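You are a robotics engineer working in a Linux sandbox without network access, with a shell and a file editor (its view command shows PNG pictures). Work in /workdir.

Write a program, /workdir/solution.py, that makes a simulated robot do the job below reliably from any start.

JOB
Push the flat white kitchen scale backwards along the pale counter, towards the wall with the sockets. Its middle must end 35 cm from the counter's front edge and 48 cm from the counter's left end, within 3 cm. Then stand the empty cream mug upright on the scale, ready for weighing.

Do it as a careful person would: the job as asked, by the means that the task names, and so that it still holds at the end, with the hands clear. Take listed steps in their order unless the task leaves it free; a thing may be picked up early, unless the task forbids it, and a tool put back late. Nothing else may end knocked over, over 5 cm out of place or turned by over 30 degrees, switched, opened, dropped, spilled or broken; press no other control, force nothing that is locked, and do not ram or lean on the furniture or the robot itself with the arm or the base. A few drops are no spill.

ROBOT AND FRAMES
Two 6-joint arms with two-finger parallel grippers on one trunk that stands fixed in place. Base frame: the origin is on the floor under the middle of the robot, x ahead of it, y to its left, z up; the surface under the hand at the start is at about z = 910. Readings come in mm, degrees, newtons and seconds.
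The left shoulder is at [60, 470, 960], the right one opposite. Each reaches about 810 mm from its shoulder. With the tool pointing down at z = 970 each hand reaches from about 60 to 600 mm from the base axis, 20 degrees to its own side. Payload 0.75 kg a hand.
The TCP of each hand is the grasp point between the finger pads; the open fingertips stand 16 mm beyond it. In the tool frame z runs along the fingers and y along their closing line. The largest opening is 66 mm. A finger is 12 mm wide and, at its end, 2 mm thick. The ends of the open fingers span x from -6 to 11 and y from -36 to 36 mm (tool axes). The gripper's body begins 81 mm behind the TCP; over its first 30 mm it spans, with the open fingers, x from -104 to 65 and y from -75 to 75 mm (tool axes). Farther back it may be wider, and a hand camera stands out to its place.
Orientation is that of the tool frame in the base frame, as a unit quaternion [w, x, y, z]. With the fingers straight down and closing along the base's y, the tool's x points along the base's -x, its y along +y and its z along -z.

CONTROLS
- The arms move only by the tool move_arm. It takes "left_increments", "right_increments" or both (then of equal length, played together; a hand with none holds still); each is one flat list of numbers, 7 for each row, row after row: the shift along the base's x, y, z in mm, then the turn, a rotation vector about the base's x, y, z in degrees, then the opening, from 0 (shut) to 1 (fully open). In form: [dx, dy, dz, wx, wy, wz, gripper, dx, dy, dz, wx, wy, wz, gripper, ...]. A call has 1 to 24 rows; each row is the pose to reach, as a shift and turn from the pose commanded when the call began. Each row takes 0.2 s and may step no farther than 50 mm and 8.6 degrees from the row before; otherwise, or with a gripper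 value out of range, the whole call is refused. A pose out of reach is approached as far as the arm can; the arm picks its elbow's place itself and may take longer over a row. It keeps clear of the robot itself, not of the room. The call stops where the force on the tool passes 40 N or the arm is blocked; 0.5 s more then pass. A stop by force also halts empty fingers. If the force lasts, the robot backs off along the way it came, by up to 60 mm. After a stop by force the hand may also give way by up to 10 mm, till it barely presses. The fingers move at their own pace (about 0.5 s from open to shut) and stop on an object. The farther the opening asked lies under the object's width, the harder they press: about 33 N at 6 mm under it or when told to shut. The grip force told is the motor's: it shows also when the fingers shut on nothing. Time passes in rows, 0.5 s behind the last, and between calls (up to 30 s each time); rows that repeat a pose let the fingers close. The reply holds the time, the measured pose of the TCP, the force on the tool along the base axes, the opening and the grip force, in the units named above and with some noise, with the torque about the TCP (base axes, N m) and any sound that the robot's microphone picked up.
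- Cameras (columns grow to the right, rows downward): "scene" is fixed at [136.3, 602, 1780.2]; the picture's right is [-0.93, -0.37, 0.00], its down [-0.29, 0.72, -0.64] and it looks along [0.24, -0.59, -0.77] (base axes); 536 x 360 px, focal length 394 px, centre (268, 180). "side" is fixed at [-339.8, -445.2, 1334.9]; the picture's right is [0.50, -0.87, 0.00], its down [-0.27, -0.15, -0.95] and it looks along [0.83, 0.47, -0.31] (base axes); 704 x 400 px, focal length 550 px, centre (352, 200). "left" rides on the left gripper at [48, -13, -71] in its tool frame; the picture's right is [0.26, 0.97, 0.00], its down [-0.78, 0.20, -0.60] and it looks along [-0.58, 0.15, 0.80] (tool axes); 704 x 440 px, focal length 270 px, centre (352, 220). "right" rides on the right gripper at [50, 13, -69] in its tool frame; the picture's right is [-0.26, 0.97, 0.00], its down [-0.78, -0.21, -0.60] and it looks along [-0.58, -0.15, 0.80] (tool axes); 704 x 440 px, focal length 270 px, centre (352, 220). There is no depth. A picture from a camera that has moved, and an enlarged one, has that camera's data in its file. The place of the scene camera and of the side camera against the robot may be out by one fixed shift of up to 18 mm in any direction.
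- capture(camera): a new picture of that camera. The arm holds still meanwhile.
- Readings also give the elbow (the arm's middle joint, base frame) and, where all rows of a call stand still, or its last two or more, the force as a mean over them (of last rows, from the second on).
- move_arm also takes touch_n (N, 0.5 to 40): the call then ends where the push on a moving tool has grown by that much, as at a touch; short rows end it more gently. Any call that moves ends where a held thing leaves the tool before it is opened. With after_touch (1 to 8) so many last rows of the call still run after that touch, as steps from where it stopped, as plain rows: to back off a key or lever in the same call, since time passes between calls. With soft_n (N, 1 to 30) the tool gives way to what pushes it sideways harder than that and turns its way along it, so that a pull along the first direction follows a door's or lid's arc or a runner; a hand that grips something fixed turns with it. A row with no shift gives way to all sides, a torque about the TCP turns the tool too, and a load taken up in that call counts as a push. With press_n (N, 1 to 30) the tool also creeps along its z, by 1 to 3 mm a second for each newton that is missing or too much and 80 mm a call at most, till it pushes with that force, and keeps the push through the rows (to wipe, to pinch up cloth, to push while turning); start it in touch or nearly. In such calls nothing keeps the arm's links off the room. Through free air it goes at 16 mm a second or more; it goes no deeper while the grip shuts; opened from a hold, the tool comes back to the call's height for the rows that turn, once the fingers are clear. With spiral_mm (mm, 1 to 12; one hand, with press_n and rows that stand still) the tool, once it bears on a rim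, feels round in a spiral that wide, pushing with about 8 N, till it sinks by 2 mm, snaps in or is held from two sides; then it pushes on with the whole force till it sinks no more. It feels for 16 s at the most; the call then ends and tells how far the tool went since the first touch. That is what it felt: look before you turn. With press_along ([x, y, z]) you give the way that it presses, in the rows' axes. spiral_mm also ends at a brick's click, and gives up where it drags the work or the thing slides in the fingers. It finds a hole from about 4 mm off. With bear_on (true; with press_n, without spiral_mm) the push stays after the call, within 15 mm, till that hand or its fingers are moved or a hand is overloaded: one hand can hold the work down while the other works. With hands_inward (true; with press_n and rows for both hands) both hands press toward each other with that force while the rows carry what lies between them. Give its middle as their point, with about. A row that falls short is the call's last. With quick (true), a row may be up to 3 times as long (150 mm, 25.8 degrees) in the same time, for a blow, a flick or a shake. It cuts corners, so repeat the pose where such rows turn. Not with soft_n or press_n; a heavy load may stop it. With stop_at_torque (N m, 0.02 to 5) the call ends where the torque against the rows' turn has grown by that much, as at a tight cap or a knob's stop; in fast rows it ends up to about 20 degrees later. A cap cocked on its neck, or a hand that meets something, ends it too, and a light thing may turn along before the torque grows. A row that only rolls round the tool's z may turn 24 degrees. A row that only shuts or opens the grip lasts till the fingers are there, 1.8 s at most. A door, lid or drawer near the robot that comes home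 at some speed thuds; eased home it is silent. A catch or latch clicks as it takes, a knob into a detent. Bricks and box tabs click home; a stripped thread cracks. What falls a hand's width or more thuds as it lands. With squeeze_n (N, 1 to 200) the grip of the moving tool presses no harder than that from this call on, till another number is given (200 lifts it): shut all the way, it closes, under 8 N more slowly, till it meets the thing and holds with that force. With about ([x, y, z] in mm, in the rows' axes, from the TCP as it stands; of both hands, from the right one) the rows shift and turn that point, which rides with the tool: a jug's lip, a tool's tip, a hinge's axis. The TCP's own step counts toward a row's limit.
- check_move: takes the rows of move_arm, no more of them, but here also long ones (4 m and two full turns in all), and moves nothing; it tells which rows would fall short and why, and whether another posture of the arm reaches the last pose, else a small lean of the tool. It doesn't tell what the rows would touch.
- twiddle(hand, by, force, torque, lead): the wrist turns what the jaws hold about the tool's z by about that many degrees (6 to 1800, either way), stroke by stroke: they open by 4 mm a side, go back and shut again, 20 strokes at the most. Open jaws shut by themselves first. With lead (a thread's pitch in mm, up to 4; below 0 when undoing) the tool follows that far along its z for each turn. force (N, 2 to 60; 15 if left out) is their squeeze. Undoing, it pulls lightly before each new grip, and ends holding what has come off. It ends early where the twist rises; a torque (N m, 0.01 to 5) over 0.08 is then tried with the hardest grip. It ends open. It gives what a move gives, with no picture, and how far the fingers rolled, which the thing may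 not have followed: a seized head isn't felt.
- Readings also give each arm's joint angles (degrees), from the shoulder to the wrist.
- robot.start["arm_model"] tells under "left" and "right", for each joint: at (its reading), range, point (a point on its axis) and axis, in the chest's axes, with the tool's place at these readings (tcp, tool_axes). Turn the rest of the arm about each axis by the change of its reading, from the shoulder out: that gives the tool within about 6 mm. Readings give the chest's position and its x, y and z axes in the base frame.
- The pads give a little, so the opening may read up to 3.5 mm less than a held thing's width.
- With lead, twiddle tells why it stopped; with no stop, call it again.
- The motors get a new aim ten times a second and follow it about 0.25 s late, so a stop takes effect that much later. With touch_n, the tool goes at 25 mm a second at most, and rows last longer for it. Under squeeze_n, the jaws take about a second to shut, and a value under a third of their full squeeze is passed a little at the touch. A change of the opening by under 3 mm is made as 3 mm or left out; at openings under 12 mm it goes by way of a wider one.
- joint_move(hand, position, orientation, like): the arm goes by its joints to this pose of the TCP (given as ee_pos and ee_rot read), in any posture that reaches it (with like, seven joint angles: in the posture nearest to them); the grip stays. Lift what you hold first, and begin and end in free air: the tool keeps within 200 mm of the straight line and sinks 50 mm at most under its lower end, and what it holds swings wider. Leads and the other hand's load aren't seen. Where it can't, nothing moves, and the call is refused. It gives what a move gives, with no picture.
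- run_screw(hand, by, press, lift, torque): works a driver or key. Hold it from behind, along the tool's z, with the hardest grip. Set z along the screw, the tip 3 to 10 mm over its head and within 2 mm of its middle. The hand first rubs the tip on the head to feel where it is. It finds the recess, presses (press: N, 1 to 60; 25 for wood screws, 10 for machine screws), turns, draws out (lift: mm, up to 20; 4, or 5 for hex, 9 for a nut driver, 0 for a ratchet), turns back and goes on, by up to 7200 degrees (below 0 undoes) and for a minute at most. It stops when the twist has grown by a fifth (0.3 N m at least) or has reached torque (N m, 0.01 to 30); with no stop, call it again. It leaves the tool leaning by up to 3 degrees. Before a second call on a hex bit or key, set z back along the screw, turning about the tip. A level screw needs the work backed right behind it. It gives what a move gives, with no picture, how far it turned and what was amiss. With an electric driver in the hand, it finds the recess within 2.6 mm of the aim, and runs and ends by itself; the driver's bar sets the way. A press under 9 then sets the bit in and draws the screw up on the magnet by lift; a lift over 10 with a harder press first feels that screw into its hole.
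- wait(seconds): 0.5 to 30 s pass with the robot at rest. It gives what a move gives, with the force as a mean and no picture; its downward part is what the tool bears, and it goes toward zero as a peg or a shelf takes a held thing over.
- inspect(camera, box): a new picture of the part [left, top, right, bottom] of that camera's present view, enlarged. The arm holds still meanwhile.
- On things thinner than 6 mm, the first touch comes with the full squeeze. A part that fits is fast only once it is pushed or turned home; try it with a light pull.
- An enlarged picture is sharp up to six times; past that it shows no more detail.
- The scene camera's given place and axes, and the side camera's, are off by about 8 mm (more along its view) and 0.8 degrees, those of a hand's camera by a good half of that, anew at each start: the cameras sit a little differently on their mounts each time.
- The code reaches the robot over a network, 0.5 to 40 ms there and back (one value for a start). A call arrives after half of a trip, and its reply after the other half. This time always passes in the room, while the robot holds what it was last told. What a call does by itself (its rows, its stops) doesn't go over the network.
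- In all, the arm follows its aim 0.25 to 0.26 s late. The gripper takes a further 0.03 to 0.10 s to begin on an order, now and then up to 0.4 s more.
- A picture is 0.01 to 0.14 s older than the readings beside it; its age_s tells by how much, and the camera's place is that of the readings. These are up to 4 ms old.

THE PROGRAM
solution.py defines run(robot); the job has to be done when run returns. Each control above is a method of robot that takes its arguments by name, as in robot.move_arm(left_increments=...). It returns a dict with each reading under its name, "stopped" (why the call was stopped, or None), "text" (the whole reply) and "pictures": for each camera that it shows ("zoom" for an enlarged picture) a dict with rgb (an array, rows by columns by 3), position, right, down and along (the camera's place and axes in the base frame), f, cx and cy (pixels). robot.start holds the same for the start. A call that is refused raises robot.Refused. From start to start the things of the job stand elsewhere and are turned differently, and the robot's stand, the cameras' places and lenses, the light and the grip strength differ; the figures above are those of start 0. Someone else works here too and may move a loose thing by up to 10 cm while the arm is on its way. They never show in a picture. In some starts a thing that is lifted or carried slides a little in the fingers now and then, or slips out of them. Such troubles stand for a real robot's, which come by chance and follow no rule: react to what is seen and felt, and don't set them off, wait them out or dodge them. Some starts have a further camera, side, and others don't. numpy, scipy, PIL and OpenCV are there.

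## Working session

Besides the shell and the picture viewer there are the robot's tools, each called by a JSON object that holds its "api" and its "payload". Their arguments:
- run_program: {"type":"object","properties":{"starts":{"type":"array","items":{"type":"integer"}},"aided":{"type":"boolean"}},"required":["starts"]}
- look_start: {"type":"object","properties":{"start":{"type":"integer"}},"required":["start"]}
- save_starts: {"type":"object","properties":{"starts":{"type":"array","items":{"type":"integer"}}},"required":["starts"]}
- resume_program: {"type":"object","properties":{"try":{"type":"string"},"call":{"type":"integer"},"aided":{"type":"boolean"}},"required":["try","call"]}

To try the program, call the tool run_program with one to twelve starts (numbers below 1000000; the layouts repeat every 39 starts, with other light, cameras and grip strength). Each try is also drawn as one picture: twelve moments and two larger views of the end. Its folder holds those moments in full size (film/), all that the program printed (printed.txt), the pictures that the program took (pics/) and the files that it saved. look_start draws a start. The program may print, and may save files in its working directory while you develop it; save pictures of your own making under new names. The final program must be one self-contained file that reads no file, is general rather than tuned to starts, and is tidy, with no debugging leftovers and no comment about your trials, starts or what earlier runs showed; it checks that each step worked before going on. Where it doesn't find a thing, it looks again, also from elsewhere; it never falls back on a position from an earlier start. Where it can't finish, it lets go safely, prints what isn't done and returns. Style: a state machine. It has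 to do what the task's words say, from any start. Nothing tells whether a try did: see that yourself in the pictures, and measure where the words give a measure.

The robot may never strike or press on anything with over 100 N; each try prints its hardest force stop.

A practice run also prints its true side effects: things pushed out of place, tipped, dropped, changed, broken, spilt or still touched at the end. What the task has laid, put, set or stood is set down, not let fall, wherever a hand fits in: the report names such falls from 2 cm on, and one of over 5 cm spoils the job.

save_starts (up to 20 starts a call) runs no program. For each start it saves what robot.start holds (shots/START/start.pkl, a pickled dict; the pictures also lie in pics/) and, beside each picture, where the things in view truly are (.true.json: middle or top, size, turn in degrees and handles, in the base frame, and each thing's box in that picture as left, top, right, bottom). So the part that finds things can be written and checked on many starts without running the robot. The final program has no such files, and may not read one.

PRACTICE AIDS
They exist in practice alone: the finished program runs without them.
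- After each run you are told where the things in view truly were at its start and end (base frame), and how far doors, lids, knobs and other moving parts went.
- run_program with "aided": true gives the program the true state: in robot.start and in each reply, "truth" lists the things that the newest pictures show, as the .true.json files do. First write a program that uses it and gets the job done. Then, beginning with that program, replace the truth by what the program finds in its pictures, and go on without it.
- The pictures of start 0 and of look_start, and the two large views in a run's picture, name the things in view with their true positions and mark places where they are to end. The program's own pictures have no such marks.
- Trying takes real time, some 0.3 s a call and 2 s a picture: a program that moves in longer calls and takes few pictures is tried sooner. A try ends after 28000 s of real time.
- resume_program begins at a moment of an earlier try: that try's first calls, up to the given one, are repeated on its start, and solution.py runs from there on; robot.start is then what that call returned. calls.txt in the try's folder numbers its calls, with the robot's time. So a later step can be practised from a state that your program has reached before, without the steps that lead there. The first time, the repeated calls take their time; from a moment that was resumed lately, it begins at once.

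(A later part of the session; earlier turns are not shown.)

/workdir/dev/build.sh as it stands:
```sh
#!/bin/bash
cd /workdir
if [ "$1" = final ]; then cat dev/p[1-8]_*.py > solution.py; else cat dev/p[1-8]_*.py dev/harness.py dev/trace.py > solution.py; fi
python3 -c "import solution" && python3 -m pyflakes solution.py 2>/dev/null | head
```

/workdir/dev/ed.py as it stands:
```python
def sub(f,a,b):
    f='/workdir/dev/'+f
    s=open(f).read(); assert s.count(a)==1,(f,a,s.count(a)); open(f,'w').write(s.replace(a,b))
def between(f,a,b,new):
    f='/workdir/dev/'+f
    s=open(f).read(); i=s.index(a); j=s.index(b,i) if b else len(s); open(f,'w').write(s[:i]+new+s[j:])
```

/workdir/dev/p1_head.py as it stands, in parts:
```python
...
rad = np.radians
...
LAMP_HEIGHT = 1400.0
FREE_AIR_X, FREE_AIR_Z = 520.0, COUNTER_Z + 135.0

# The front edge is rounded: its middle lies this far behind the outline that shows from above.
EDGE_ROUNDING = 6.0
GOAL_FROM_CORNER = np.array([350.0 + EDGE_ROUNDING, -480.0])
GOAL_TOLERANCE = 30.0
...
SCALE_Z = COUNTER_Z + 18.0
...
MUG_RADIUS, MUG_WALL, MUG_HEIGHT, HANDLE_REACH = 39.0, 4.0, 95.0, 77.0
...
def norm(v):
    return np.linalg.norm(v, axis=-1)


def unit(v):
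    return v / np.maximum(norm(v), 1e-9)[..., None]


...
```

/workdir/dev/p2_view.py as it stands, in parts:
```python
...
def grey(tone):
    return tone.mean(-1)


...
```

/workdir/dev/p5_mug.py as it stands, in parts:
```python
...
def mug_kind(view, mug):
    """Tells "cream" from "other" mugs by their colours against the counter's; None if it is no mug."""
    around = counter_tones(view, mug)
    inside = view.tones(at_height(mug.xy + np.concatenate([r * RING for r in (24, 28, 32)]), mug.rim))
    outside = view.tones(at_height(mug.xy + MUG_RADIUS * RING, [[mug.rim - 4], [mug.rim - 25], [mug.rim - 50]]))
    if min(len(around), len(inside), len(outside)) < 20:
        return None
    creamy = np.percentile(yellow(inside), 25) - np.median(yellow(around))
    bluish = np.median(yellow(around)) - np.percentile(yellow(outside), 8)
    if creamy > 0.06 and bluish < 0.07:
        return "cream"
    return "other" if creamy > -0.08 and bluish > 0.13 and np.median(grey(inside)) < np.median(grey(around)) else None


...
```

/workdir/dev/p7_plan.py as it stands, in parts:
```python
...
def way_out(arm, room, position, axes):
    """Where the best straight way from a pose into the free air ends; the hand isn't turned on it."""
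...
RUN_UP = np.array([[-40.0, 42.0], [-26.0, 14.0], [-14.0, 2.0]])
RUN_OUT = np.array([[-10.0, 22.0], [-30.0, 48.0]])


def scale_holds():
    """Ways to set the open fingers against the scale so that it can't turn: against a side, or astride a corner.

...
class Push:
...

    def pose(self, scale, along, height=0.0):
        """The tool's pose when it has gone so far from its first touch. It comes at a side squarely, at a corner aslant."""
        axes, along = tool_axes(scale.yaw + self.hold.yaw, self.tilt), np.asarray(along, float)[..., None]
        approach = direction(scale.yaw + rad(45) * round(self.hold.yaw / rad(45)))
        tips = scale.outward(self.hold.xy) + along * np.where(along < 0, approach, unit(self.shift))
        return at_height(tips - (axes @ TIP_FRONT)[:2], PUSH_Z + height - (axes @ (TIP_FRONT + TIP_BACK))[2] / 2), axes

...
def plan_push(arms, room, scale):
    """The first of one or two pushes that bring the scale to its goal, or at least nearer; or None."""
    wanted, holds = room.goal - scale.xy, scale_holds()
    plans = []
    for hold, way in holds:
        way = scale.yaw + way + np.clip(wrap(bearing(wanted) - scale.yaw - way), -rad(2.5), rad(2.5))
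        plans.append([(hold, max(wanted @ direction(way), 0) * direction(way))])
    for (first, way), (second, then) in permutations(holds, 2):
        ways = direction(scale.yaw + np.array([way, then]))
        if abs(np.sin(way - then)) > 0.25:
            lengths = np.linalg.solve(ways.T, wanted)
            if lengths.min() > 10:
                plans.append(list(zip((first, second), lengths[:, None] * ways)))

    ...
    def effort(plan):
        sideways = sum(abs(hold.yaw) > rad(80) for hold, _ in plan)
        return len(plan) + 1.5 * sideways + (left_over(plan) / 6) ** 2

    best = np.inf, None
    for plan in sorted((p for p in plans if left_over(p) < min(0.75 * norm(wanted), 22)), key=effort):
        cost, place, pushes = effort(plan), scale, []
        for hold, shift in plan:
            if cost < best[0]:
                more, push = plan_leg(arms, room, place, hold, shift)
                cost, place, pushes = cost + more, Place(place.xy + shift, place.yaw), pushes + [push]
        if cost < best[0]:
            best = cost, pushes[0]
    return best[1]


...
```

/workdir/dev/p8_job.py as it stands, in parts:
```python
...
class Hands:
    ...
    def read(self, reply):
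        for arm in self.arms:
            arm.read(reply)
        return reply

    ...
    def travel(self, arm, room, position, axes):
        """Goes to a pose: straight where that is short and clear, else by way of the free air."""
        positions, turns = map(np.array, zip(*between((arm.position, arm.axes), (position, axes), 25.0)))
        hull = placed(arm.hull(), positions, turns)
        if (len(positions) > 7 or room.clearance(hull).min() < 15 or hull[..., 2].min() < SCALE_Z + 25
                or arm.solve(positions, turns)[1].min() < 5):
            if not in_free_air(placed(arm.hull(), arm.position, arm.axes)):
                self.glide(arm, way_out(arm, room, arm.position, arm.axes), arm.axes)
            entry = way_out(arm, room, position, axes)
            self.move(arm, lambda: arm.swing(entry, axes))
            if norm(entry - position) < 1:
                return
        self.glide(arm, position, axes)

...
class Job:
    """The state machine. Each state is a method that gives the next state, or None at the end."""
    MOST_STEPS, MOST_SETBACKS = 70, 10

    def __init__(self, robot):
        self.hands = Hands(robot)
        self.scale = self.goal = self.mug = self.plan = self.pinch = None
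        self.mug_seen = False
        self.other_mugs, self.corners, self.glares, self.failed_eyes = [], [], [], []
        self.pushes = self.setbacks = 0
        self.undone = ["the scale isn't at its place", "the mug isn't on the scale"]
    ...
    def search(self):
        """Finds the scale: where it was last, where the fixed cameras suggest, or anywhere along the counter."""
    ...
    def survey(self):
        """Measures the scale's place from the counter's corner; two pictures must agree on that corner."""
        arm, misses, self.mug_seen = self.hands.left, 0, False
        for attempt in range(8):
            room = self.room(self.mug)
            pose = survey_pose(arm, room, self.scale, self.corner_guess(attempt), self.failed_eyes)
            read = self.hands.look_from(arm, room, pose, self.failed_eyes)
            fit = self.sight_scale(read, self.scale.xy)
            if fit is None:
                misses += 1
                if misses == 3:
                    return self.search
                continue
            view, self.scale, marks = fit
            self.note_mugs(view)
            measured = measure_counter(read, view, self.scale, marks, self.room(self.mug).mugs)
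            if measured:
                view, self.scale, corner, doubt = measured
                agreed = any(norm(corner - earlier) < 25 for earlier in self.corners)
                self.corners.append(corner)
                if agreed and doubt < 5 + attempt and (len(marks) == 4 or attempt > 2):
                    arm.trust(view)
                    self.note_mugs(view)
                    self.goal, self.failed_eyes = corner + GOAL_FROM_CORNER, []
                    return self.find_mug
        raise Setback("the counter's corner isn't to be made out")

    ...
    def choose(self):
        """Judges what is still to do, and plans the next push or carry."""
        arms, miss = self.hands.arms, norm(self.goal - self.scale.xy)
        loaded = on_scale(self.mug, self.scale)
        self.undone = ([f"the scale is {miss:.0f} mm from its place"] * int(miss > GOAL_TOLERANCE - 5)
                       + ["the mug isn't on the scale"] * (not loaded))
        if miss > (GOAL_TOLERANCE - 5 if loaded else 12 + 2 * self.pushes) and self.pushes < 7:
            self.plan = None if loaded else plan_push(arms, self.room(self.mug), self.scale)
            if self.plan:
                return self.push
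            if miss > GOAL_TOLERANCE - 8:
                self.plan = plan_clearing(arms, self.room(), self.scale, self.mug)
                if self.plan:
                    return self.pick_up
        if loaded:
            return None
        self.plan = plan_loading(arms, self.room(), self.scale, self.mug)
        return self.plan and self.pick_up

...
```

```bash
cd /workdir; python3 - <<'E'
import sys; sys.path.insert(0,'dev')
from ed import *
sub('p5_mug.py','''    if creamy > 0.06 and bluish < 0.07:
        return "cream"
    return "other" if creamy > -0.08 and bluish > 0.13 and np.median(grey(inside)) < np.median(grey(around)) else None
''','''    shaded = np.median(grey(around)) - np.median(grey(inside))
    if creamy > (0.06 if mug.rim < SCALE_Z + MUG_HEIGHT else 0.025) and bluish < 0.07 and shaded > 0.15:
        return "cream"
    return "other" if creamy > -0.08 and bluish > 0.13 and shaded > 0 else None
''')
sub('p1_head.py','EDGE_ROUNDING = 6.0','EDGE_ROUNDING = 8.0')
sub('p1_head.py','COUNTER_Z + 135.0','COUNTER_Z + 145.0')
sub('p7_plan.py','''        if cost < best[0]:
            best = cost, pushes[0]
    return best[1]
''','''        if cost < best[0]:
            best = cost, pushes[0]
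    push = best[1]
    if push and push.astride() and norm(push.shift) > 2 * LAST_PUSH and norm(wanted - push.shift) < LAST_PUSH:
        push.shift = push.shift - LAST_PUSH * unit(push.shift)
    return push
''')
sub('p7_plan.py','''    def pose(self, scale, along, height=0.0):''','''    def astride(self):
        return rad(10) < abs(self.hold.yaw) < rad(80)

    def pose(self, scale, along, height=0.0):''')
sub('p7_plan.py','''RUN_OUT = np.array([[-10.0, 22.0], [-30.0, 48.0]])
''','''RUN_OUT = np.array([[-10.0, 22.0], [-30.0, 48.0]])

# Pushed by a corner, the scale may veer; a long push of that kind leaves this much for one that corrects it.
LAST_PUSH = 60.0
''')
sub('p7_plan.py','-rad(2.5), rad(2.5))','-rad(2), rad(2))')
sub('p8_job.py','''            entry = way_out(arm, room, position, axes)
''','''            entry = way_out(arm, room, position, axes)
            arm.sag *= min(1, rad(1.5) / (np.abs(arm.sag).max() + 1e-9))
''')
sub('p8_job.py','(len(marks) == 4 or attempt > 2)','("logo" in marks or attempt > 2)')
between('p8_job.py','        self.undone = ([f"the scale is','            self.plan = None if loaded','''        self.undone = ([f"the scale is {miss:.0f} mm from its place"] * int(miss > GOAL_TOLERANCE)
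                       + ["the mug isn't on the scale"] * (not loaded))
        if miss > (GOAL_TOLERANCE if loaded else 11 + 1.5 * self.pushes) and self.pushes < self.MOST_PUSHES:
''')
sub('p8_job.py','MOST_STEPS, MOST_SETBACKS = 70, 10','MOST_STEPS, MOST_SETBACKS, MOST_PUSHES = 110, 10, 9')
E
dev/build.sh
cat > dev/t30.py <<'E'
import sys,re,glob,numpy as np
for f in sorted(sum([glob.glob(f'runs/{r}_*/trace.txt') for r in sys.argv[1:]],[])):
    L=re.sub(r'\[ +','[',open(f).read()).split('\n'); st=None
    for l in L:
        if l.startswith('#'):
            if st=='CARRY': print(f.split('/')[1][:12].ljust(12),' '.join(seq))
            st=l.split()[2]; seq=[]; z=None
        elif st=='CARRY':
            m=re.search(r' at\[(.*?)\].* w(\S+)',l)
            if m: z=float(m.group(1).split()[2]); w=m.group(2)
            m=re.search(r'TM\[.*?\] z(\S+) t(\d+)',l)
            if m and z: seq.append(f'{float(m.group(1))-910:.0f}/{z-float(m.group(1)):.0f}t{m.group(2)}')
E
python3 dev/t30.py 011 012; python3 dev/t8.py 2>&1 | tail -22 | cut -c1-200
```

```text
011_start1   27/82t0 18/83t1 19/83t1
011_start1   12/85t1 13/86t2 11/85t1
011_start1   18/88t2 15/89t2 22/88t2 37/88t2 38/88t2 35/89t2 32/90t2
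011_start11  8/94t6 8/96t8 17/96t9 28/98t9 27/97t9 26/98t9 23/98t9
011_start14  19/89t1 16/90t2 18/90t3 36/89t3 36/88t3 36/87t4 37/86t4
011_start17  14/92t2 14/92t2 18/93t1 27/94t1 28/94t1 28/95t2 25/96t2
011_start3   19/89t2 19/89t1 24/90t0 32/90t0 32/91t1 30/92t1 29/93t1
012_start10  16/82t1 15/83t1 17/82t1 18/82t1
012_start10  22/88t3 13/87t1 32/87t2 41/87t2 37/86t2 37/86t3 36/86t3
012_start12  14/90t2 20/90t2 30/90t1 30/91t1 28/92t1 29/92t2
012_start13  18/88t2 9/89t3 14/87t2
012_start13  13/86t2 18/84t0 13/85t1 15/84t0
012_start13  13/93t6 11/94t7 33/95t8 27/94t8 26/96t9 26/96t9
012_start15  14/86t1 20/86t1 30/87t1 41/87t2 33/86t1 33/86t1 33/86t2
012_start19  14/87t2 19/87t4 25/87t4 34/86t4 34/86t5 34/87t5 33/87t6
012_start2   12/87t2 14/86t2 12/86t2
012_start2   8/94t3 8/93t2 21/93t3 31/93t3 31/93t3 30/92t3 28/92t3
012_start4   11/96t2 7/96t2 10/97t2 23/99t3 26/98t2 28/100t3 24/99t3 25/100t3
012_start5   20/86t4 16/86t3 24/87t4 37/87t4 34/87t4 34/87t4 33/88t4
012_start6   14/90t1 6/103t7 2/103t7 18/103t8 19/102t8 18/102t9 20/101t9
012_start7   15/89t2 12/90t1 15/91t2 32/91t1 36/90t1 31/92t1 29/93t1
012_start8   16/82t2 13/81t2 19/82t2
012_start8   18/86t0 21/86t0 36/86t0 42/87t1 38/86t1 36/86t1
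012_start9   14/88t1 28/89t1 30/92t4 32/92t4 28/93t4 27/92t4
0 [143.  73.] | r h42 t0 [90. 46.] c24 | r h42 t6 [53. 27.] c18 || r s1 t36 h6 turn36 off0 sp79,36 G-180 3.0 0.1 0.4
1 [ 184. -104.] NONE || l s1 t6 h60 turn0 off342 sp85,76 G-130 0.1 0.6 7.7
2 [211. -70.] | l h-48 t30 [104. -70.] c27 | r h0 t18 [107.   0.] c99 || l s1 t6 h72 turn0 off342 sp84,69 G-130 0.0 0.7 7.5
3 [229.  60.] | r h30 t12 [166.  60.] c50 | r h0 t18 [63.  0.] c52 || r s1 t39 h48 turn0 off12 sp102,34 G-130 4.2 1.1 0.4
4 [165.  10.] | r h0 t12 [165.   6.] c93 || l s-1 t6 h-96 turn0 off315 sp132,49 G-130 0.1 0.0 7.7
5 [257.  35.] | r h30 t12 [97. 35.] c129 | r h0 t18 [160.   0.] c76 || r s1 t39 h66 turn-18 off12 sp88,34 G-130 4.4 1.5 0.4
6 [176.  71.] | r h30 t6 [120.  48.] c33 | r h30 t6 [56. 22.] c28 || r s1 t39 h54 turn-6 off12 sp82,34 G-130 4.3 0.1 0.4
7 [202. 100.] | r h36 t12 [149.  72.] c26 | r h36 t12 [54. 26.] c21 || r s1 t39 h42 turn6 off12 sp44,34 G-130 4.7 0.1 0.4
8 [257. -51.] | r h-30 t6 [141. -51.] c87 | r h0 t18 [116.   0.] c99 || l s-1 t12 h-60 turn0 off299 sp44,62 G-130 0.6 0.9 7.3
9 [219.  52.] | r h30 t12 [144.  52.] c55 | r h0 t12 [75.  0.] c95 || r s1 t33 h96 turn-48 off12 sp48,38 G-180 3.1 1.5 0.4
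10 [235.  -6.] | r h0 t18 [235.  -6.] c98 || l s-1 t6 h-78 turn0 off342 sp56,80 G-130 0.1 0.0 7.4
11 [160. -23.] | r h-42 t0 [ 42. -23.] c14 | r h0 t18 [118.   0.] c97 || r s-1 t39 h72 turn-54 off12 sp55,33 G-130 4.6 1.4 0.4
12 [264.  90.] | r h30 t6 [207.  71.] c36 | r h30 t12 [57. 19.] c27 || r s1 t33 h60 turn-12 off12 sp106,37 G-180 3.0 0.0 0.4
13 [188. -63.] NONE || l s-1 t9 h-126 turn0 off299 sp43,61 G-130 0.2 0.7 7.7
14 [261.  41.] | l h0 t12 [148.   0.] c59 | r h30 t36 [57. 21.] c55 | r h30 t36 [56. 20.] c26 || l s1 t48 h-84 turn60 off12 sp139,30 G70 7.7 2.4 5.0
15 [205. 110.] | r h42 t0 [152.  82.] c23 | r h42 t6 [53. 28.] c18 || r s1 t33 h48 turn0 off12 sp66,37 G-180 2.8 0.1 0.4
16 [208.  59.] | r h0 t12 [45.  0.] c71 | r h30 t12 [107.  39.] c37 | r h30 t6 [56. 20.] c29 || r s-1 t33 h54 turn-42 off12 sp113,37 G-180 3.1 0.7 0.3
17 [68. 23.] | r h30 t36 [68. 23.] c26 || l s-1 t48 h-90 turn36 off12 sp136,29 G70 7.4 0.7 7.0
18 [257.  68.] | r h30 t12 [188.  68.] c51 | r h0 t18 [69.  0.] c60 || r s-1 t39 h6 turn6 off12 sp97,34 G-130 4.3 1.2 0.4
19 [210. 133.] | r h60 t12 [135. 133.] c35 | r h0 t12 [75.  0.] c58 || r s1 t33 h72 turn-24 off12 sp112,37 G-180 3.0 0.8 0.4
```

```bash
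cd /workdir && ls dev && cat dev/build.sh && wc -l dev/p*.py solution.py
```

```text
base.py
build.sh
data.py
ed.py
exp1.py
exp2.py
exp3.py
exp4.py
harness.py
jump.py
lag.py
m1.py
m2.py
m3.py
p1_head.py
p2_view.py
p3_scale.py
p4_corner.py
p5_mug.py
p6_arm.py
p7_plan.py
p8_job.py
show.py
t1.py
t10.py
t11.py
t12.py
t13.py
t14.py
t15.py
t16.py
t17.py
t18.py
t19.py
t2.py
t20.py
t21.py
t22.py
t23.py
t24.py
t25.py
t26.py
t27.py
t28.py
t29.py
t3.py
t30.py
t4.py
t5.py
t6.py
t7.py
t8.py
t9.py
tile.py
tr.py
trace.py
#!/bin/bash
cd /workdir
if [ "$1" = final ]; then cat dev/p[1-8]_*.py > solution.py; else cat dev/p[1-8]_*.py dev/harness.py dev/trace.py > solution.py; fi
python3 -c "import solution" && python3 -m pyflakes solution.py 2>/dev/null | head
   134 dev/p1_head.py
   138 dev/p2_view.py
   142 dev/p3_scale.py
    90 dev/p4_corner.py
   125 dev/p5_mug.py
   230 dev/p6_arm.py
   360 dev/p7_plan.py
   415 dev/p8_job.py
  1711 solution.py
  3345 total
```

```bash
cd /workdir && cat dev/p1*.py dev/p2*.py
```

```text
"""Pushes the kitchen scale to its place on the counter, then stands the cream mug on it.

Lengths are in mm and angles in radians, in the base frame unless a name says otherwise.
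The arms' readings are a little off, so every contact is aimed from a close picture in which
the thing itself shows how the hand really stands.
"""
from contextlib import suppress
from dataclasses import dataclass, replace
from itertools import permutations, product

import cv2
import numpy as np
from scipy.optimize import least_squares
from scipy.spatial.transform import Rotation

rad = np.radians
UP = np.array([0.0, 0.0, 1.0])

COUNTER_Z = 910.0
COUNTER_FRONT = 275.0
LAMP_HEIGHT = 1400.0
FREE_AIR_X, FREE_AIR_Z = 520.0, COUNTER_Z + 145.0

# The front edge is rounded: its middle lies this far behind the outline that shows from above.
EDGE_ROUNDING = 8.0
GOAL_FROM_CORNER = np.array([350.0 + EDGE_ROUNDING, -480.0])
GOAL_TOLERANCE = 30.0

# The scale's own axes: x from the display to the logo, y to the left, origin in its middle.
SCALE_HALF = np.array([110.0, 85.0])
SCALE_CORNER_RADIUS = 20.0
SCALE_Z = COUNTER_Z + 18.0
DISPLAY, DISPLAY_HALF = np.array([-86.0, 0.0]), np.array([12.0, 30.0])
BUTTON, BUTTON_RADIUS = np.array([-86.0, -55.0]), 8.8
LOGO, LOGO_HALF = np.array([92.0, 0.0]), np.array([3.0, 20.5])

MUG_RADIUS, MUG_WALL, MUG_HEIGHT, HANDLE_REACH = 39.0, 4.0, 95.0, 77.0
MUG_DEPTH = 89.0

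# Corners of the open finger on the tool's +y side: back root, back tip, front tip, front root.
FINGER = np.array([[18.0, 63.0, -42.0], [8.4, 33.0, 16.0], [-2.0, 33.0, 16.0], [-23.0, 38.5, -42.0]])
FULL_OPENING = 66.0

# How far a hand's camera may be from its reading: in height, and tilted about x and y.
CAMERA_SLACK = np.array([6.0, rad(3), rad(3)])
# How far the places may differ that two postures give for one thing.
FRAME_SLACK = 16.0


# ---------------------------------------------------------------- geometry

def turn(axis, angle):
    """Rotation matrices about the x (0), y (1) or z (2) axis."""
    angle = np.asarray(angle, float)
    i, j = (axis + 1) % 3, (axis + 2) % 3
    m = np.zeros(angle.shape + (3, 3))
    m[..., axis, axis] = 1.0
    m[..., i, i] = m[..., j, j] = np.cos(angle)
    m[..., j, i], m[..., i, j] = np.sin(angle), -np.sin(angle)
    return m


def rotation(vector):
    return Rotation.from_rotvec(vector).as_matrix()


def rotation_vector(matrix):
    return Rotation.from_matrix(matrix).as_rotvec()


def wrap(angle):
    return (angle + np.pi) % (2 * np.pi) - np.pi


def norm(v):
    return np.linalg.norm(v, axis=-1)


def unit(v):
    return v / np.maximum(norm(v), 1e-9)[..., None]


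def direction(angle):
    return np.stack([np.cos(angle), np.sin(angle)], -1)


def bearing(v):
    return np.arctan2(v[..., 1], v[..., 0])


def at_height(xy, z):
    xy = np.asarray(xy, float)
    return np.stack(np.broadcast_arrays(xy[..., 0], xy[..., 1], z), -1)


def grid(*axes):
    return np.stack(np.meshgrid(*axes, indexing="ij"), -1)


def span(half, step):
    count = int(round(half / step))
    return np.arange(-count, count + 1) * float(step)


@dataclass
class Place:
    """A position and a heading on the counter."""
    xy: np.ndarray
    yaw: float = 0.0

    def outward(self, local):
        return self.xy + np.asarray(local) @ turn(2, self.yaw)[:2, :2].T

    def inward(self, xy):
        return (np.asarray(xy) - self.xy) @ turn(2, self.yaw)[:2, :2]


@dataclass
class Mug(Place):
    """A standing mug: its axis, the bearing of its handle (None if unknown) and its rim's height."""
    rim: float = COUNTER_Z + MUG_HEIGHT

    def distance(self, points):
        above = points[..., 2] - self.rim
        body = np.hypot(np.maximum(norm(points[..., :2] - self.xy) - MUG_RADIUS, 0), np.maximum(above, 0))
        return np.minimum(body, self.handle_distance(points))

    def handle_distance(self, points):
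        if self.yaw is None:
            level = norm(points[..., :2] - self.xy) - HANDLE_REACH
        else:
            local = self.inward(points[..., :2])
            level = np.hypot(local[..., 0] - np.clip(local[..., 0], MUG_RADIUS, HANDLE_REACH - 6), local[..., 1]) - 6
        return np.hypot(np.maximum(level, 0), np.maximum(points[..., 2] - self.rim + 8, 0))

# ---------------------------------------------------------------- pictures

@dataclass
class View:
    """A picture with its camera. tone is the logarithm of the colours, which evens out the light;
    free is one where the picture may be used; pivot is the TCP, about which the camera's errors turn it."""
    tone: np.ndarray
    position: np.ndarray
    pivot: np.ndarray
    axes: np.ndarray
    focal: float
    centre: np.ndarray
    free: np.ndarray

    @classmethod
    def of(cls, picture):
        tone = np.log(np.asarray(picture["rgb"], np.float32) + 10.0)
        axes = np.array([picture["right"], picture["down"], picture["along"]], float).T
        position = np.array(picture["position"], float)
        return cls(tone, position, position, rotation(rotation_vector(axes)), picture["f"],
                   np.array([picture["cx"], picture["cy"]]) - 0.5, np.ones(tone.shape[:2], np.float32))

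    def corrected(self, shift, twist):
        turned, pivot = rotation(twist), self.pivot + shift
        return replace(self, position=pivot + turned @ (self.position - self.pivot), pivot=pivot, axes=turned @ self.axes)

    def project(self, points):
        local = (points - self.position) @ self.axes
        return self.centre + self.focal * local[..., :2] / np.maximum(local[..., 2:], 1e-3)

    def sees(self, points):
        return pick(self.free, self.project(points)) > 0.99

    def tones(self, points):
        return pick(self.tone, self.project(points))[self.sees(points)]

    def outline(self, points):
        return cv2.convexHull(np.clip(self.project(points.reshape(-1, 3)), -2e4, 2e4).astype(np.int32))

    def without(self, points):
        """The view with what lies within these points left out."""
        return replace(self, free=cv2.fillConvexPoly(self.free.copy(), self.outline(points), 0))

    def pixel_size(self, point):
        return float((point - self.position) @ self.axes[:, 2]) / self.focal


def pick(image, pixels):
    """The image's values at these pixels, zero outside it."""
    flat = np.clip(pixels, -1e4, 1e4).reshape(-1, 2).astype(np.float32)
    rows = np.pad(flat, ((0, -len(flat) % 1024), (0, 0))).reshape(-1, 1024, 2)
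    values = cv2.remap(image, rows, None, cv2.INTER_LINEAR)
    return values.reshape((-1,) + image.shape[2:])[:len(flat)].reshape(pixels.shape[:-1] + image.shape[2:])


def blur(image, sigma):
    return cv2.GaussianBlur(image, (0, 0), sigma)


def grey(tone):
    return tone.mean(-1)


def green(tone):
    return tone[..., 1] - (tone[..., 0] + tone[..., 2]) / 2


def yellow(tone):
    return (tone[..., 0] + tone[..., 1]) / 2 - tone[..., 2]


def peak_offset(before, peak, after):
    """Where a parabola through three samples peaks, from the middle one."""
    return np.clip(0.5 * (after - before) / np.maximum(2 * peak - before - after, 1e-9), -0.5, 0.5)


def across(view, points, tangents):
    """Pixels of points on a contour and the contour's normals in the picture."""
    pixels = view.project(points)
    along = unit(view.project(points + 0.5 * tangents) - pixels)
    return pixels, np.stack([along[..., 1], -along[..., 0]], -1)


def steps(image, pixels, normals, width=1.0):
    return pick(image, pixels + width * normals) - pick(image, pixels - width * normals)


def nearest_edges(response, pixels, normals, reach):
    """Where the response peaks along each normal, within reach pixels, and how strongly."""
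    offsets = span(reach + 0.5, 0.5)
    values = response(pixels[:, None] + offsets[:, None] * normals[:, None], normals[:, None])
    best = 1 + np.argmax((values * np.exp(-0.5 * (offsets / reach) ** 2))[:, 1:-1], 1)
    before, peak, after = (values[np.arange(len(best)), best + k] for k in (-1, 0, 1))
    return pixels + (offsets[best] + 0.5 * peak_offset(before, peak, after))[:, None] * normals, peak


def find_glare(view):
    """The lamp's mirror image, far under the counter, from the dazzling spot that it makes on it; or None."""
    cells = at_height(grid(COUNTER_FRONT + np.arange(0, 400, 4.0), view.position[1] + span(300, 4)), COUNTER_Z)
    brightness = blur(pick(view.tone.min(-1), view.project(cells)) * view.sees(cells), 2.0)
    spot = cells[np.unravel_index(np.argmax(brightness), brightness.shape)]
    if brightness.max() < max(np.log(235), np.median(brightness[view.sees(cells)]) + 0.2):
        return None
    return spot + (spot - view.position) * LAMP_HEIGHT / (view.position[2] - COUNTER_Z)


def finger_contour():
    """Points and tangents on the fingers' outlines near their tips, the finger to their right."""
    points, tangents = [], []
    for side in (1, -1):
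        root, back, front, toe = FINGER * [1, side, 1]
        for a, b, reach in ((back, root, 0.5), (front, back, 0.8), (front, toe, 0.4)):
            sense = -side if b is toe else side
            for share in np.linspace(0.2 if b is back else 0.04, reach, 9):
                points.append(a + share * (b - a))
                tangents.append(sense * unit(b - a))
    return np.array(points), np.array(tangents)


def mount_shift(view):
    """How far a hand's camera (a view in tool axes) is off its mount, from the open fingers; or None."""
    image = grey(blur(view.tone, 1.0))
    points, tangents = finger_contour()
    shifts = grid(span(14, 1.25), span(12, 1.25), span(16, 2)).reshape(-1, 3)
    pixels, normals = across(view, points - shifts[:, None], tangents)
    score = np.minimum(steps(image, pixels, normals, 3.5), 0.6).mean(1)
    shift = shifts[np.argmax(score)]
    for reach in (4, 2):
        pixels, normals = across(view, points - shift, tangents)
        edges, strength = nearest_edges(lambda p, n: steps(image, p, n), pixels, normals, reach)
        weight = np.clip(strength / 0.3, 0, 1)
        fit = least_squares(lambda s: weight * ((view.project(points - s) - edges) * normals).sum(1),
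                            shift, loss="cauchy")
        shift = fit.x
    agree = ((strength > 0.2) & (np.abs(fit.fun) < 1.5)).reshape(6, -1).mean(1)
    return shift if agree.min() > 0.5 and agree.mean() > 0.8 else None
```

```bash
cd /workdir && cat dev/p3*.py dev/p4*.py dev/p5*.py
```

```text
# ---------------------------------------------------------------- finding the scale

def scale_outline(count=48, margin=0.0):
    ring = direction((np.arange(count) + 0.5) * 2 * np.pi / count)
    return np.sign(ring) * (SCALE_HALF - SCALE_CORNER_RADIUS) + (SCALE_CORNER_RADIUS + margin) * ring


def scale_print(local, softness, digits_half=15.0):
    """How dark and how green the scale's top is at these points of it."""
    def box(middle, half):
        return np.prod(1 / (1 + np.exp(np.clip((np.abs(local - middle) - half) / softness, -30, 30))), -1)

    def disc(middle, radius):
        return 1 / (1 + np.exp(np.clip((norm(local - middle) - radius) / softness, -30, 30)))

    display, digits = box(DISPLAY, DISPLAY_HALF), box(DISPLAY, [7.0, digits_half])
    dark = (0.35 * display + 0.4 * digits + 1.2 * disc(BUTTON, BUTTON_RADIUS) - 0.5 * disc(BUTTON, 3.5)
            + 0.35 * box(LOGO, LOGO_HALF))
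    return dark.astype(np.float32), display.astype(np.float32)


def correlate(image, template):
    return cv2.matchTemplate(np.ascontiguousarray(image, np.float32), template, cv2.TM_CCOEFF_NORMED)


def scale_candidates(view, around, reach):
    """Likely places of the scale with their scores, by its green display with the dark button beside it."""
    step, middle = 2.5, DISPLAY + [0.0, -17.0]
    smooth = blur(view.tone, 0.7)
    cells = around + grid(span(reach[0], step), span(reach[1], step))
    pixels = view.project(at_height(cells, SCALE_Z))
    free = (pick(view.free, pixels) > 0.99).astype(np.float32)
    greenness = green(pick(smooth, pixels)) * free
    greenness = free * (blur(greenness, 3) / (blur(free, 3) + 1e-3) - blur(greenness, 16) / (blur(free, 16) + 1e-3))
    peaks = np.argwhere((greenness == cv2.dilate(greenness, np.ones((15, 15)))) & (greenness > 0.005))
    dark, display = scale_print(middle + grid(span(17.5, step), span(55, step)), 1.0)
    window = middle + grid(span(17.5 + 10, step), span(55 + 25, step)) - DISPLAY
    yaws = rad(np.arange(-180, 180, 6))
    found = []
    for peak in sorted(map(tuple, peaks), key=lambda p: -greenness[p])[:25]:
        points = cells[peak] + np.einsum("kij,abj->kabi", turn(2, yaws)[:, :2, :2], window)
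        tones = pick(smooth, view.project(at_height(points, SCALE_Z)))
        scores = np.array([correlate(-grey(t), dark) + correlate(green(t), display) for t in tones]) / 2
        k, i, j = np.unravel_index(np.argmax(scores), scores.shape)
        offset = (np.array([i, j]) - (np.array(scores.shape[1:]) - 1) / 2) * step
        found.append((scores[k, i, j], Place(Place(cells[peak], yaws[k]).outward(offset - DISPLAY), yaws[k])))
    return sorted(found, key=lambda f: -f[0])


# Marks on the scale's top: middle, height, half size of the patch round it, blur for matching.
SCALE_MARKS = {"left end": (DISPLAY + [0, 28], SCALE_Z, (17, 9), 1.0),
               "right end": (DISPLAY - [0, 26], SCALE_Z, (17, 7.5), 1.0),
               "button": (BUTTON, SCALE_Z + 1.8, (13, 13), 1.0),
               "logo": (LOGO, SCALE_Z, (9, 30), 2.0)}


def mark_point(scale, name):
    return at_height(scale.outward(SCALE_MARKS[name][0]), SCALE_MARKS[name][1])


def match_mark(view, scale, name, reach):
    """The point at which one of the scale's marks shows, within reach mm of its expected place; or None."""
    middle, height, half, smoothing = SCALE_MARKS[name]
    step, size = 0.5, view.pixel_size(mark_point(scale, name))
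    window = middle + grid(span(half[0] + reach, step), span(half[1] + reach, step))
    pixels = view.project(at_height(scale.outward(window), height))
    patch, image = middle + grid(span(half[0], step), span(half[1], step)), blur(-grey(pick(view.tone, pixels)), smoothing)
    scores = max((correlate(image, scale_print(patch, max(0.35, 0.55 * size), digits)[0]) for digits in (15.0, 25.0)), key=np.max)
    covered = (pick(view.free, pixels) < 0.99).astype(np.float32)
    scores[cv2.matchTemplate(covered, np.ones(patch.shape[:2], np.float32), cv2.TM_CCORR) > 0.5] = -1
    i, j = np.unravel_index(np.argmax(scores), scores.shape)
    if not (0 < i < len(scores) - 1 and 0 < j < len(scores[0]) - 1 and scores[i, j] > 0.6):
        return None
    cell = np.array([i + peak_offset(*scores[i - 1:i + 2, j]), j + peak_offset(*scores[i, j - 1:j + 2])])
    return at_height(scale.outward(middle + (cell - (np.array(scores.shape) - 1) / 2) * step), height)


def scale_drift(view, scale, reach):
    """How far the scale's button, or else its green display, lies from where it should.

    None if it isn't within reach of there; zero if the picture doesn't cover that place."""
    button = match_mark(view, scale, "button", reach)
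    if button is not None:
        return (button - mark_point(scale, "button"))[:2]
    patch, offsets = grid(span(DISPLAY_HALF[0] + 5, 1), span(DISPLAY_HALF[1] + 5, 1)), grid(span(reach, 1), span(reach, 1))
    window = DISPLAY + grid(span(DISPLAY_HALF[0] + 5 + reach, 1), span(DISPLAY_HALF[1] + 5 + reach, 1))
    pixels = view.project(at_height(scale.outward(window), SCALE_Z))
    free = (pick(view.free, pixels) > 0.99).astype(np.float32)
    tint = green(pick(blur(view.tone, 1.0), pixels)) * free
    inside = (np.abs(patch) <= DISPLAY_HALF).all(-1).astype(np.float32)
    (within, covered), (around, rim) = ([cv2.matchTemplate(image, part, cv2.TM_CCORR) for image in (tint, free)]
                                        for part in (inside, 1 - inside))
    if covered[reach, reach] < 0.55 * inside.sum():
        return np.zeros(2)
    score = within / np.maximum(covered, 0.5 * inside.sum()) - around / np.maximum(rim, 1)
    offset = offsets[np.unravel_index(np.argmax(score), score.shape)]
    return scale.outward(offset) - scale.xy if score.max() > 0.015 and np.abs(offset).max() < reach else None


def mark_errors(view, scale, marks):
    noise = 0.2 + 0.1 / abs(view.pixel_size(at_height(scale.xy, SCALE_Z)))
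    return np.concatenate([view.project(mark_point(scale, name)) - pixel for name, pixel in marks.items()]) / noise


def fit_scale(view, scale, nod):
    """Refines the scale's place and the camera's height and tilt together, from a first guess of how the camera nods.

    Gives the corrected view, the place and the pixels of the marks that were found; or None."""
    def unpack(p):
        return view.corrected(p[3] * UP, [p[4], p[5], 0.0]), Place(p[:2], p[2])

    twist = nod * unit(np.cross(UP, mark_point(scale, "button") - view.position))
    rays = (at_height(scale.outward([DISPLAY, BUTTON]), SCALE_Z) - view.position) @ rotation(twist).T
    eye = view.corrected(0.0, twist).position
    display, button = eye[:2] + rays[:, :2] * (SCALE_Z - eye[2]) / np.minimum(rays[:, 2:], -1.0)
    yaw = bearing(button - display) - bearing(BUTTON - DISPLAY)
    p = np.array([*Place(display, yaw).outward(-DISPLAY), wrap(yaw), 0.0, *twist[:2]])
    found = None
    for reaches in ((9, 9, 9, 0), (3, 3, 3, 45), (2, 2, 2, 3)):
        points = {name: match_mark(*unpack(p), name, reach) for name, reach in zip(SCALE_MARKS, reaches) if reach}
        marks = {name: unpack(p)[0].project(point) for name, point in points.items() if point is not None}
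        if len(marks) < 2:
            break
        fit = least_squares(lambda p: np.concatenate([mark_errors(*unpack(p), marks), p[3:] / CAMERA_SLACK]),
                            p, x_scale=[1, 1, 0.01, 1, 0.01, 0.01])
        p = fit.x
        if len(marks) > 2 and fit.cost < 15:
            found = (*unpack(p), marks)
    return found


def find_scale(view, around, reach):
    """The best fit of the scale in a hand's picture, or None."""
    places = [place for score, place in scale_candidates(view, around, reach)[:3] if score > 0.4]
    fits = []
    for place, nod in product(places, rad([0, 4, -4, 8, -8])):
        fits += filter(None, [fit_scale(view, place, nod)])
        if fits and len(fits[-1][2]) == len(SCALE_MARKS):
            break
    return max(fits, key=lambda fit: len(fit[2]) + 0.5 * ("logo" in fit[2]), default=None)


# ---------------------------------------------------------------- finding the counter's corner

def edge_contrast(smooth, pixels, normals):
    """The change of colour across a contour; soft shading counts for little."""
    return steps(smooth, pixels, normals, 1.6) - 0.15 * steps(smooth, pixels, normals, 6.0)


def edge_map(view, smooth, frame, xs, ys, axis):
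    """For points of the counter's plane: how surely an edge along one of the frame's axes passes there,
    with plain counter inside it, and whether the point is in sight."""
    pixels, normals = across(view, at_height(frame.outward(grid(xs, ys)), COUNTER_Z), turn(2, frame.yaw)[:, axis])
    seen = (pick(view.free, pixels + 6 * normals) > 0.99) & (pick(view.free, pixels - 14 * normals) > 0.99)
    change, inside = (norm(cv2.blur(step * seen[..., None], (1, 5) if axis == 0 else (5, 1))) for step in
                      (edge_contrast(smooth, pixels, normals), steps(smooth, pixels - 9 * normals, normals, 4.5)))
    return np.clip((change - 0.025) / 0.05, 0, 1) * np.clip((0.2 - inside) / 0.1, 0, 1) * seen, seen


def share(sure, seen, axis, least):
    return sure.sum(axis) / np.maximum(seen.sum(axis), least)


def find_front(view, smooth, scale):
    """A point and the heading of the counter's front edge: the first long edge in front of the scale."""
    xs, ys, yaws = np.arange(-500.0, -20.0, 2.0), np.arange(-150.0, 400.0, 5.0), rad(span(10, 0.5))
    lines = np.array([share(*edge_map(view, smooth, Place(scale.xy, yaw), xs, ys, 1), 1, 40) for yaw in yaws])
    strong = np.flatnonzero(lines.max(0) > max(0.6, 0.75 * lines.max()))
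    if not len(strong):
        return None
    near = slice(max(strong[-1] - 9, 0), strong[-1] + 1)
    k, i = np.unravel_index(np.argmax(blur(lines, 1.0)[:, near]), lines[:, near].shape)
    return Place(Place(scale.xy, yaws[k]).outward([xs[near][i], 0.0]), yaws[k])


def find_corner(view, smooth, front, mugs):
    """Where the front edge ends, to the left of the mugs, and another edge runs back from it; or None."""
    ys = np.arange(150.0, 900.0, 2.0)
    sure, seen = edge_map(view, smooth, front, span(8, 2), ys, 1)
    runs, known = sure.max(0) * seen.all(0), seen.all(0)
    before = np.array([share(runs[max(j - 45, 0):j], known[max(j - 45, 0):j], 0, 20) for j in range(len(ys))])
    after = np.array([share(runs[j + 5:j + 85], known[j + 5:j + 85], 0, 25) for j in range(len(ys))])
    ends = share(*edge_map(view, smooth, front, np.arange(15.0, 200.0, 5.0), ys, 0), 0, 16)
    score = blur((ends + 0.5 * before - 0.5 * after)[None], 1.0)[0]
    score[ys < max((front.inward(mug.xy)[1] + 15 for mug in mugs), default=0)] = 0
    return Place(front.outward([0.0, ys[np.argmax(score)]]), front.yaw) if score.max() > 0.85 else None


def measure_counter(read, view, scale, marks, mugs):
    """Fits the scale, the counter's two edges and the camera together; the robot faces the counter squarely.

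    read is the view as it was taken, view the one corrected by the scale's marks.
    Gives the view, the scale, the corner and how many mm the scale's distance from it may be off; or None."""
    tilt = np.array([view.pivot[2] - read.pivot[2], *rotation_vector(view.axes @ read.axes.T)[:2]])
    view = view.without(at_height(scale.outward(scale_outline(margin=8)), [[COUNTER_Z], [SCALE_Z]]))
    for mug in mugs:
        view = view.without(mug_body(mug))
    smooth = blur(view.tone, 0.8)
    front = find_front(view, smooth, scale)
    corner = front and find_corner(view, smooth, front, mugs)
    if corner is None:
        return None
    local = np.concatenate([grid([0.0], -np.arange(15.0, 700.0, 8.0))[0], grid(np.arange(20.0, 260.0, 5.0), [0.0])[:, 0]])
    on_front = local[:, 0] == 0
    tangents = np.where(on_front[:, None], [0.0, 1.0, 0.0], [1.0, 0.0, 0.0])

    def unpack(p):
        return view.corrected(p[5] * UP, [p[6], p[7], 0.0]).corrected(0.0, p[8] * UP), Place(p[:2], p[2]), p[3:5]

    def errors(p):
        seen, place, xy = unpack(p)
        misses = weight * ((seen.project(at_height(xy + local, COUNTER_Z)) - edges) * normals).sum(1)
        return np.concatenate([0.5 * np.arctan(misses), mark_errors(seen, place, marks), (p[5:8] + tilt) / CAMERA_SLACK])

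    squared = Place(view.pivot[:2], corner.yaw)
    p = np.array([*squared.xy + squared.inward(scale.xy), scale.yaw - corner.yaw,
                  *squared.xy + squared.inward(corner.xy), 0.0, 0.0, 0.0, -corner.yaw])
    for reach in (4, 2):
        pixels, normals = across(unpack(p)[0], at_height(p[3:5] + local, COUNTER_Z), tangents)
        edges, strength = nearest_edges(lambda q, n: norm(edge_contrast(smooth, q, n)), pixels, normals, reach)
        free = pick(view.free, pixels + 5 * normals) * pick(view.free, pixels - 5 * normals) > 0.99
        weight = np.clip((strength - 0.03) / 0.06, 0, 1) * free
        fit = least_squares(errors, p, x_scale=[1, 1, 0.01, 1, 1, 1, 0.01, 0.01, 0.01])
        p = fit.x
    good = (weight > 0.3) & (np.abs(fit.fun[:len(local)]) < 0.4)
    if any(good[part].sum() < max(least, 0.5 * free[part].sum()) for part, least in ((on_front, 20), (~on_front, 10))):
        return None
    spread = np.linalg.inv(fit.jac.T @ fit.jac)
    seen, place, xy = unpack(p)
    return replace(seen, free=read.free), place, xy, np.sqrt(np.trace(spread[:2, :2] + spread[3:5, 3:5] - 2 * spread[:2, 3:5]))


# ---------------------------------------------------------------- finding the mugs

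RING = direction(np.arange(48) * 2 * np.pi / 48)


def rim_candidates(view, around, reach, height):
    """Middles of circles as wide as a mug's rim at this height, the roundest first."""
    step = 1.5
    cells = around + grid(span(reach[0] + 45, step), span(reach[1] + 45, step))
    pixels = view.project(at_height(cells, height))
    free = cv2.erode((pick(view.free, pixels) > 0.99).astype(np.float32), np.ones((5, 5)))
    dx, dy = np.gradient(blur(pick(view.tone, pixels), 1.0), axis=(0, 1))
    weight = free / ((dx ** 2 + dy ** 2).sum(-1) + 0.02 ** 2)
    offsets = grid(span(45, step), span(45, step))
    band = np.exp(-0.5 * ((norm(offsets) - MUG_RADIUS + MUG_WALL / 2) / 2.5) ** 2)
    band, twice = band / band.sum(), 2 * bearing(offsets)
    score = (cv2.filter2D((dx ** 2 - dy ** 2).sum(-1) * weight, -1, band * np.cos(twice))
             + cv2.filter2D((2 * dx * dy).sum(-1) * weight, -1, band * np.sin(twice)))
    score /= np.maximum(cv2.filter2D(free, -1, band), 0.6)
    peaks = np.argwhere((score == cv2.dilate(score, np.ones((15, 15)))) & (score > 0.15))
    return sorted(((score[tuple(p)], cells[tuple(p)]) for p in peaks), key=lambda c: -c[0])[:8]


def mug_body(mug):
    return at_height(mug.xy + (MUG_RADIUS + 2) * RING, [[mug.rim], [mug.rim - MUG_HEIGHT]])


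def counter_tones(view, mug):
    points = at_height(mug.xy + np.concatenate([r * RING for r in (55, 80, 105, 130, 155)]), COUNTER_Z)
    return view.without(mug_body(mug)).tones(points[points[:, 0] > COUNTER_FRONT + 15])


def mug_kind(view, mug):
    """Tells "cream" from "other" mugs by their colours against the counter's; None if it is no mug."""
    around = counter_tones(view, mug)
    inside = view.tones(at_height(mug.xy + np.concatenate([r * RING for r in (24, 28, 32)]), mug.rim))
    outside = view.tones(at_height(mug.xy + MUG_RADIUS * RING, [[mug.rim - 4], [mug.rim - 25], [mug.rim - 50]]))
    if min(len(around), len(inside), len(outside)) < 20:
        return None
    creamy = np.percentile(yellow(inside), 25) - np.median(yellow(around))
    bluish = np.median(yellow(around)) - np.percentile(yellow(outside), 8)
    shaded = np.median(grey(around)) - np.median(grey(inside))
    if creamy > (0.06 if mug.rim < SCALE_Z + MUG_HEIGHT else 0.025) and bluish < 0.07 and shaded > 0.15:
        return "cream"
    return "other" if creamy > -0.08 and bluish > 0.13 and shaded > 0 else None


def find_handle(view, mug, sign):
    """The bearing of a handle that is more (sign 1) or less (-1) yellow than what lies beside it; or None."""
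    angles = rad(np.arange(0, 360, 3))
    arc = np.array([[48, 12], [54, 13], [60, 16], [66, 23], [70, 33], [71, 45]])
    local = arc[:, None, :1] * [1, 0] + np.array([0, 13, -13])[:, None] * [0, 1]
    points = at_height(mug.xy + np.einsum("kij,abj->kabi", turn(2, angles)[:, :2, :2], local), mug.rim - arc[:, 1:])
    tint = sign * pick(yellow(blur(view.tone, 1.0)), view.project(points))
    seen = view.without(mug_body(mug)).sees(points).all(-1)
    ridge = tint[..., 0] - (tint[..., 1:].max(-1) + tint[..., 1:].mean(-1)) / 2
    score = blur(np.tile(share(np.clip(ridge, -0.2, 0.2) * seen, seen, 1, 4), 3)[None], 1.5)[0, len(angles):-len(angles)]
    best = np.argmax(score)
    elsewhere = np.abs(wrap(angles - angles[best])) > rad(25)
    clear = score[best] > max(0.03, 2.2 * score[elsewhere].max()) and (seen.sum(1) >= 3).mean() > 0.6
    return wrap(angles[best]) if clear else None


def mug_contour(eye, mug):
    """Points and tangents of the edges that a mug shows to an eye, and which of them lie inside it.

    The tangents run so that the mug's middle is on the same side of all of them."""
    radial, tangents = at_height(RING, 0.0), at_height(RING @ [[0, -1], [1, 0]], 0.0)
    lip = at_height(mug.xy, mug.rim - MUG_WALL / 2) + (MUG_RADIUS - MUG_WALL / 2) * radial
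    near_side = ((eye - lip) * radial).sum(1) > 0
    lip = lip + np.where(near_side, -1, 1)[:, None] * MUG_WALL / 2 * unit(np.cross(eye - lip, tangents))
    floor = at_height(mug.xy + (MUG_RADIUS - MUG_WALL) * RING, mug.rim - MUG_DEPTH)
    crossing = floor + (eye - floor) * MUG_DEPTH / (eye[2] - floor[0, 2])
    in_sight = norm(crossing[:, :2] - mug.xy) < MUG_RADIUS - 2.5 * MUG_WALL
    parts = [(lip, tangents, near_side), (floor[in_sight], tangents[in_sight], np.ones(in_sight.sum(), bool))]
    offset = eye[:2] - mug.xy
    if norm(offset) > 2 * MUG_RADIUS:
        for side in (1, -1):
            flank = mug.xy + MUG_RADIUS * direction(bearing(offset) + side * np.arccos(MUG_RADIUS / norm(offset)))
            parts.append((at_height(flank, mug.rim - np.arange(10.0, 80.0, 7.0)), np.tile(-side * UP, (10, 1)), np.zeros(10, bool)))
    return map(np.concatenate, zip(*parts))


def fit_mug(view, mug):
    """Refines a mug's place and the camera's height and tilt together. Gives view and mug, or None."""
    def unpack(p):
        return view.corrected(p[2] * UP, [p[3], p[4], 0.0]), replace(mug, xy=p[:2])

    def response(pixels, normals):
        return np.where(inner[:, None], 0.5 * steps(grey(smooth), pixels, normals, 1.2), -steps(creaminess, pixels, normals, 1.2))

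    def errors(p):
        misses = ((unpack(p)[0].project(points + at_height(p[:2] - now.xy, 0.0)) - edges) * normals).sum(1)
        return np.concatenate([np.arctan(weight * misses / (0.6 + 0.4 / size)), p[2:] / CAMERA_SLACK])

    size = view.pixel_size(at_height(mug.xy, mug.rim))
    smooth = blur(view.tone, max(0.8, 0.6 / size))
    creaminess = np.tanh((yellow(smooth) - np.median(yellow(counter_tones(view, mug))) - 0.06) / 0.06) * 0.06
    p = np.array([*mug.xy, 0.0, 0.0, 0.0])
    for reach in (6.0, 4.0, 2.0):
        seen, now = unpack(p)
        points, tangents, inner = mug_contour(seen.position, now)
        pixels, normals = across(seen, points, tangents)
        edges, strength = nearest_edges(response, pixels, normals, max(reach / size, 2.0))
        free = pick(view.free, pixels + 3 * normals) * pick(view.free, pixels - 3 * normals) > 0.99
        weight = np.clip(strength / 0.04, 0, 1) * free
        fit = least_squares(errors, p, x_scale=[1, 1, 1, 0.01, 0.01])
        p = fit.x
    good = ((weight > 0.4) & (np.abs(fit.fun[:len(weight)]) < 0.7))[:len(RING)]
    return unpack(p) if good.sum() > max(18, 0.6 * free[:len(RING)].sum()) else None


def find_mugs(view, scale, around, reach):
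    """The standing mugs in a picture, as pairs of kind and mug: those on the counter, the clearest first, then one on the scale."""
    found = []
    for rim, middle, extent in ((COUNTER_Z + MUG_HEIGHT, around, reach), (SCALE_Z + MUG_HEIGHT, scale.xy, (70, 70))):
        for score, xy in rim_candidates(view, middle, extent, rim):
            mug = Mug(xy, None, rim)
            stands = (np.abs(scale.inward(xy)) < SCALE_HALF).all() == (rim > COUNTER_Z + MUG_HEIGHT)
            kind = mug_kind(view, mug) if score > 0.5 and stands else None
            if kind and all(norm(mug.xy - other.xy) > 1.7 * MUG_RADIUS for _, other in found):
                found.append((kind, replace(mug, yaw=find_handle(view, mug, 1 if kind == "cream" else -1))))
    return found
```

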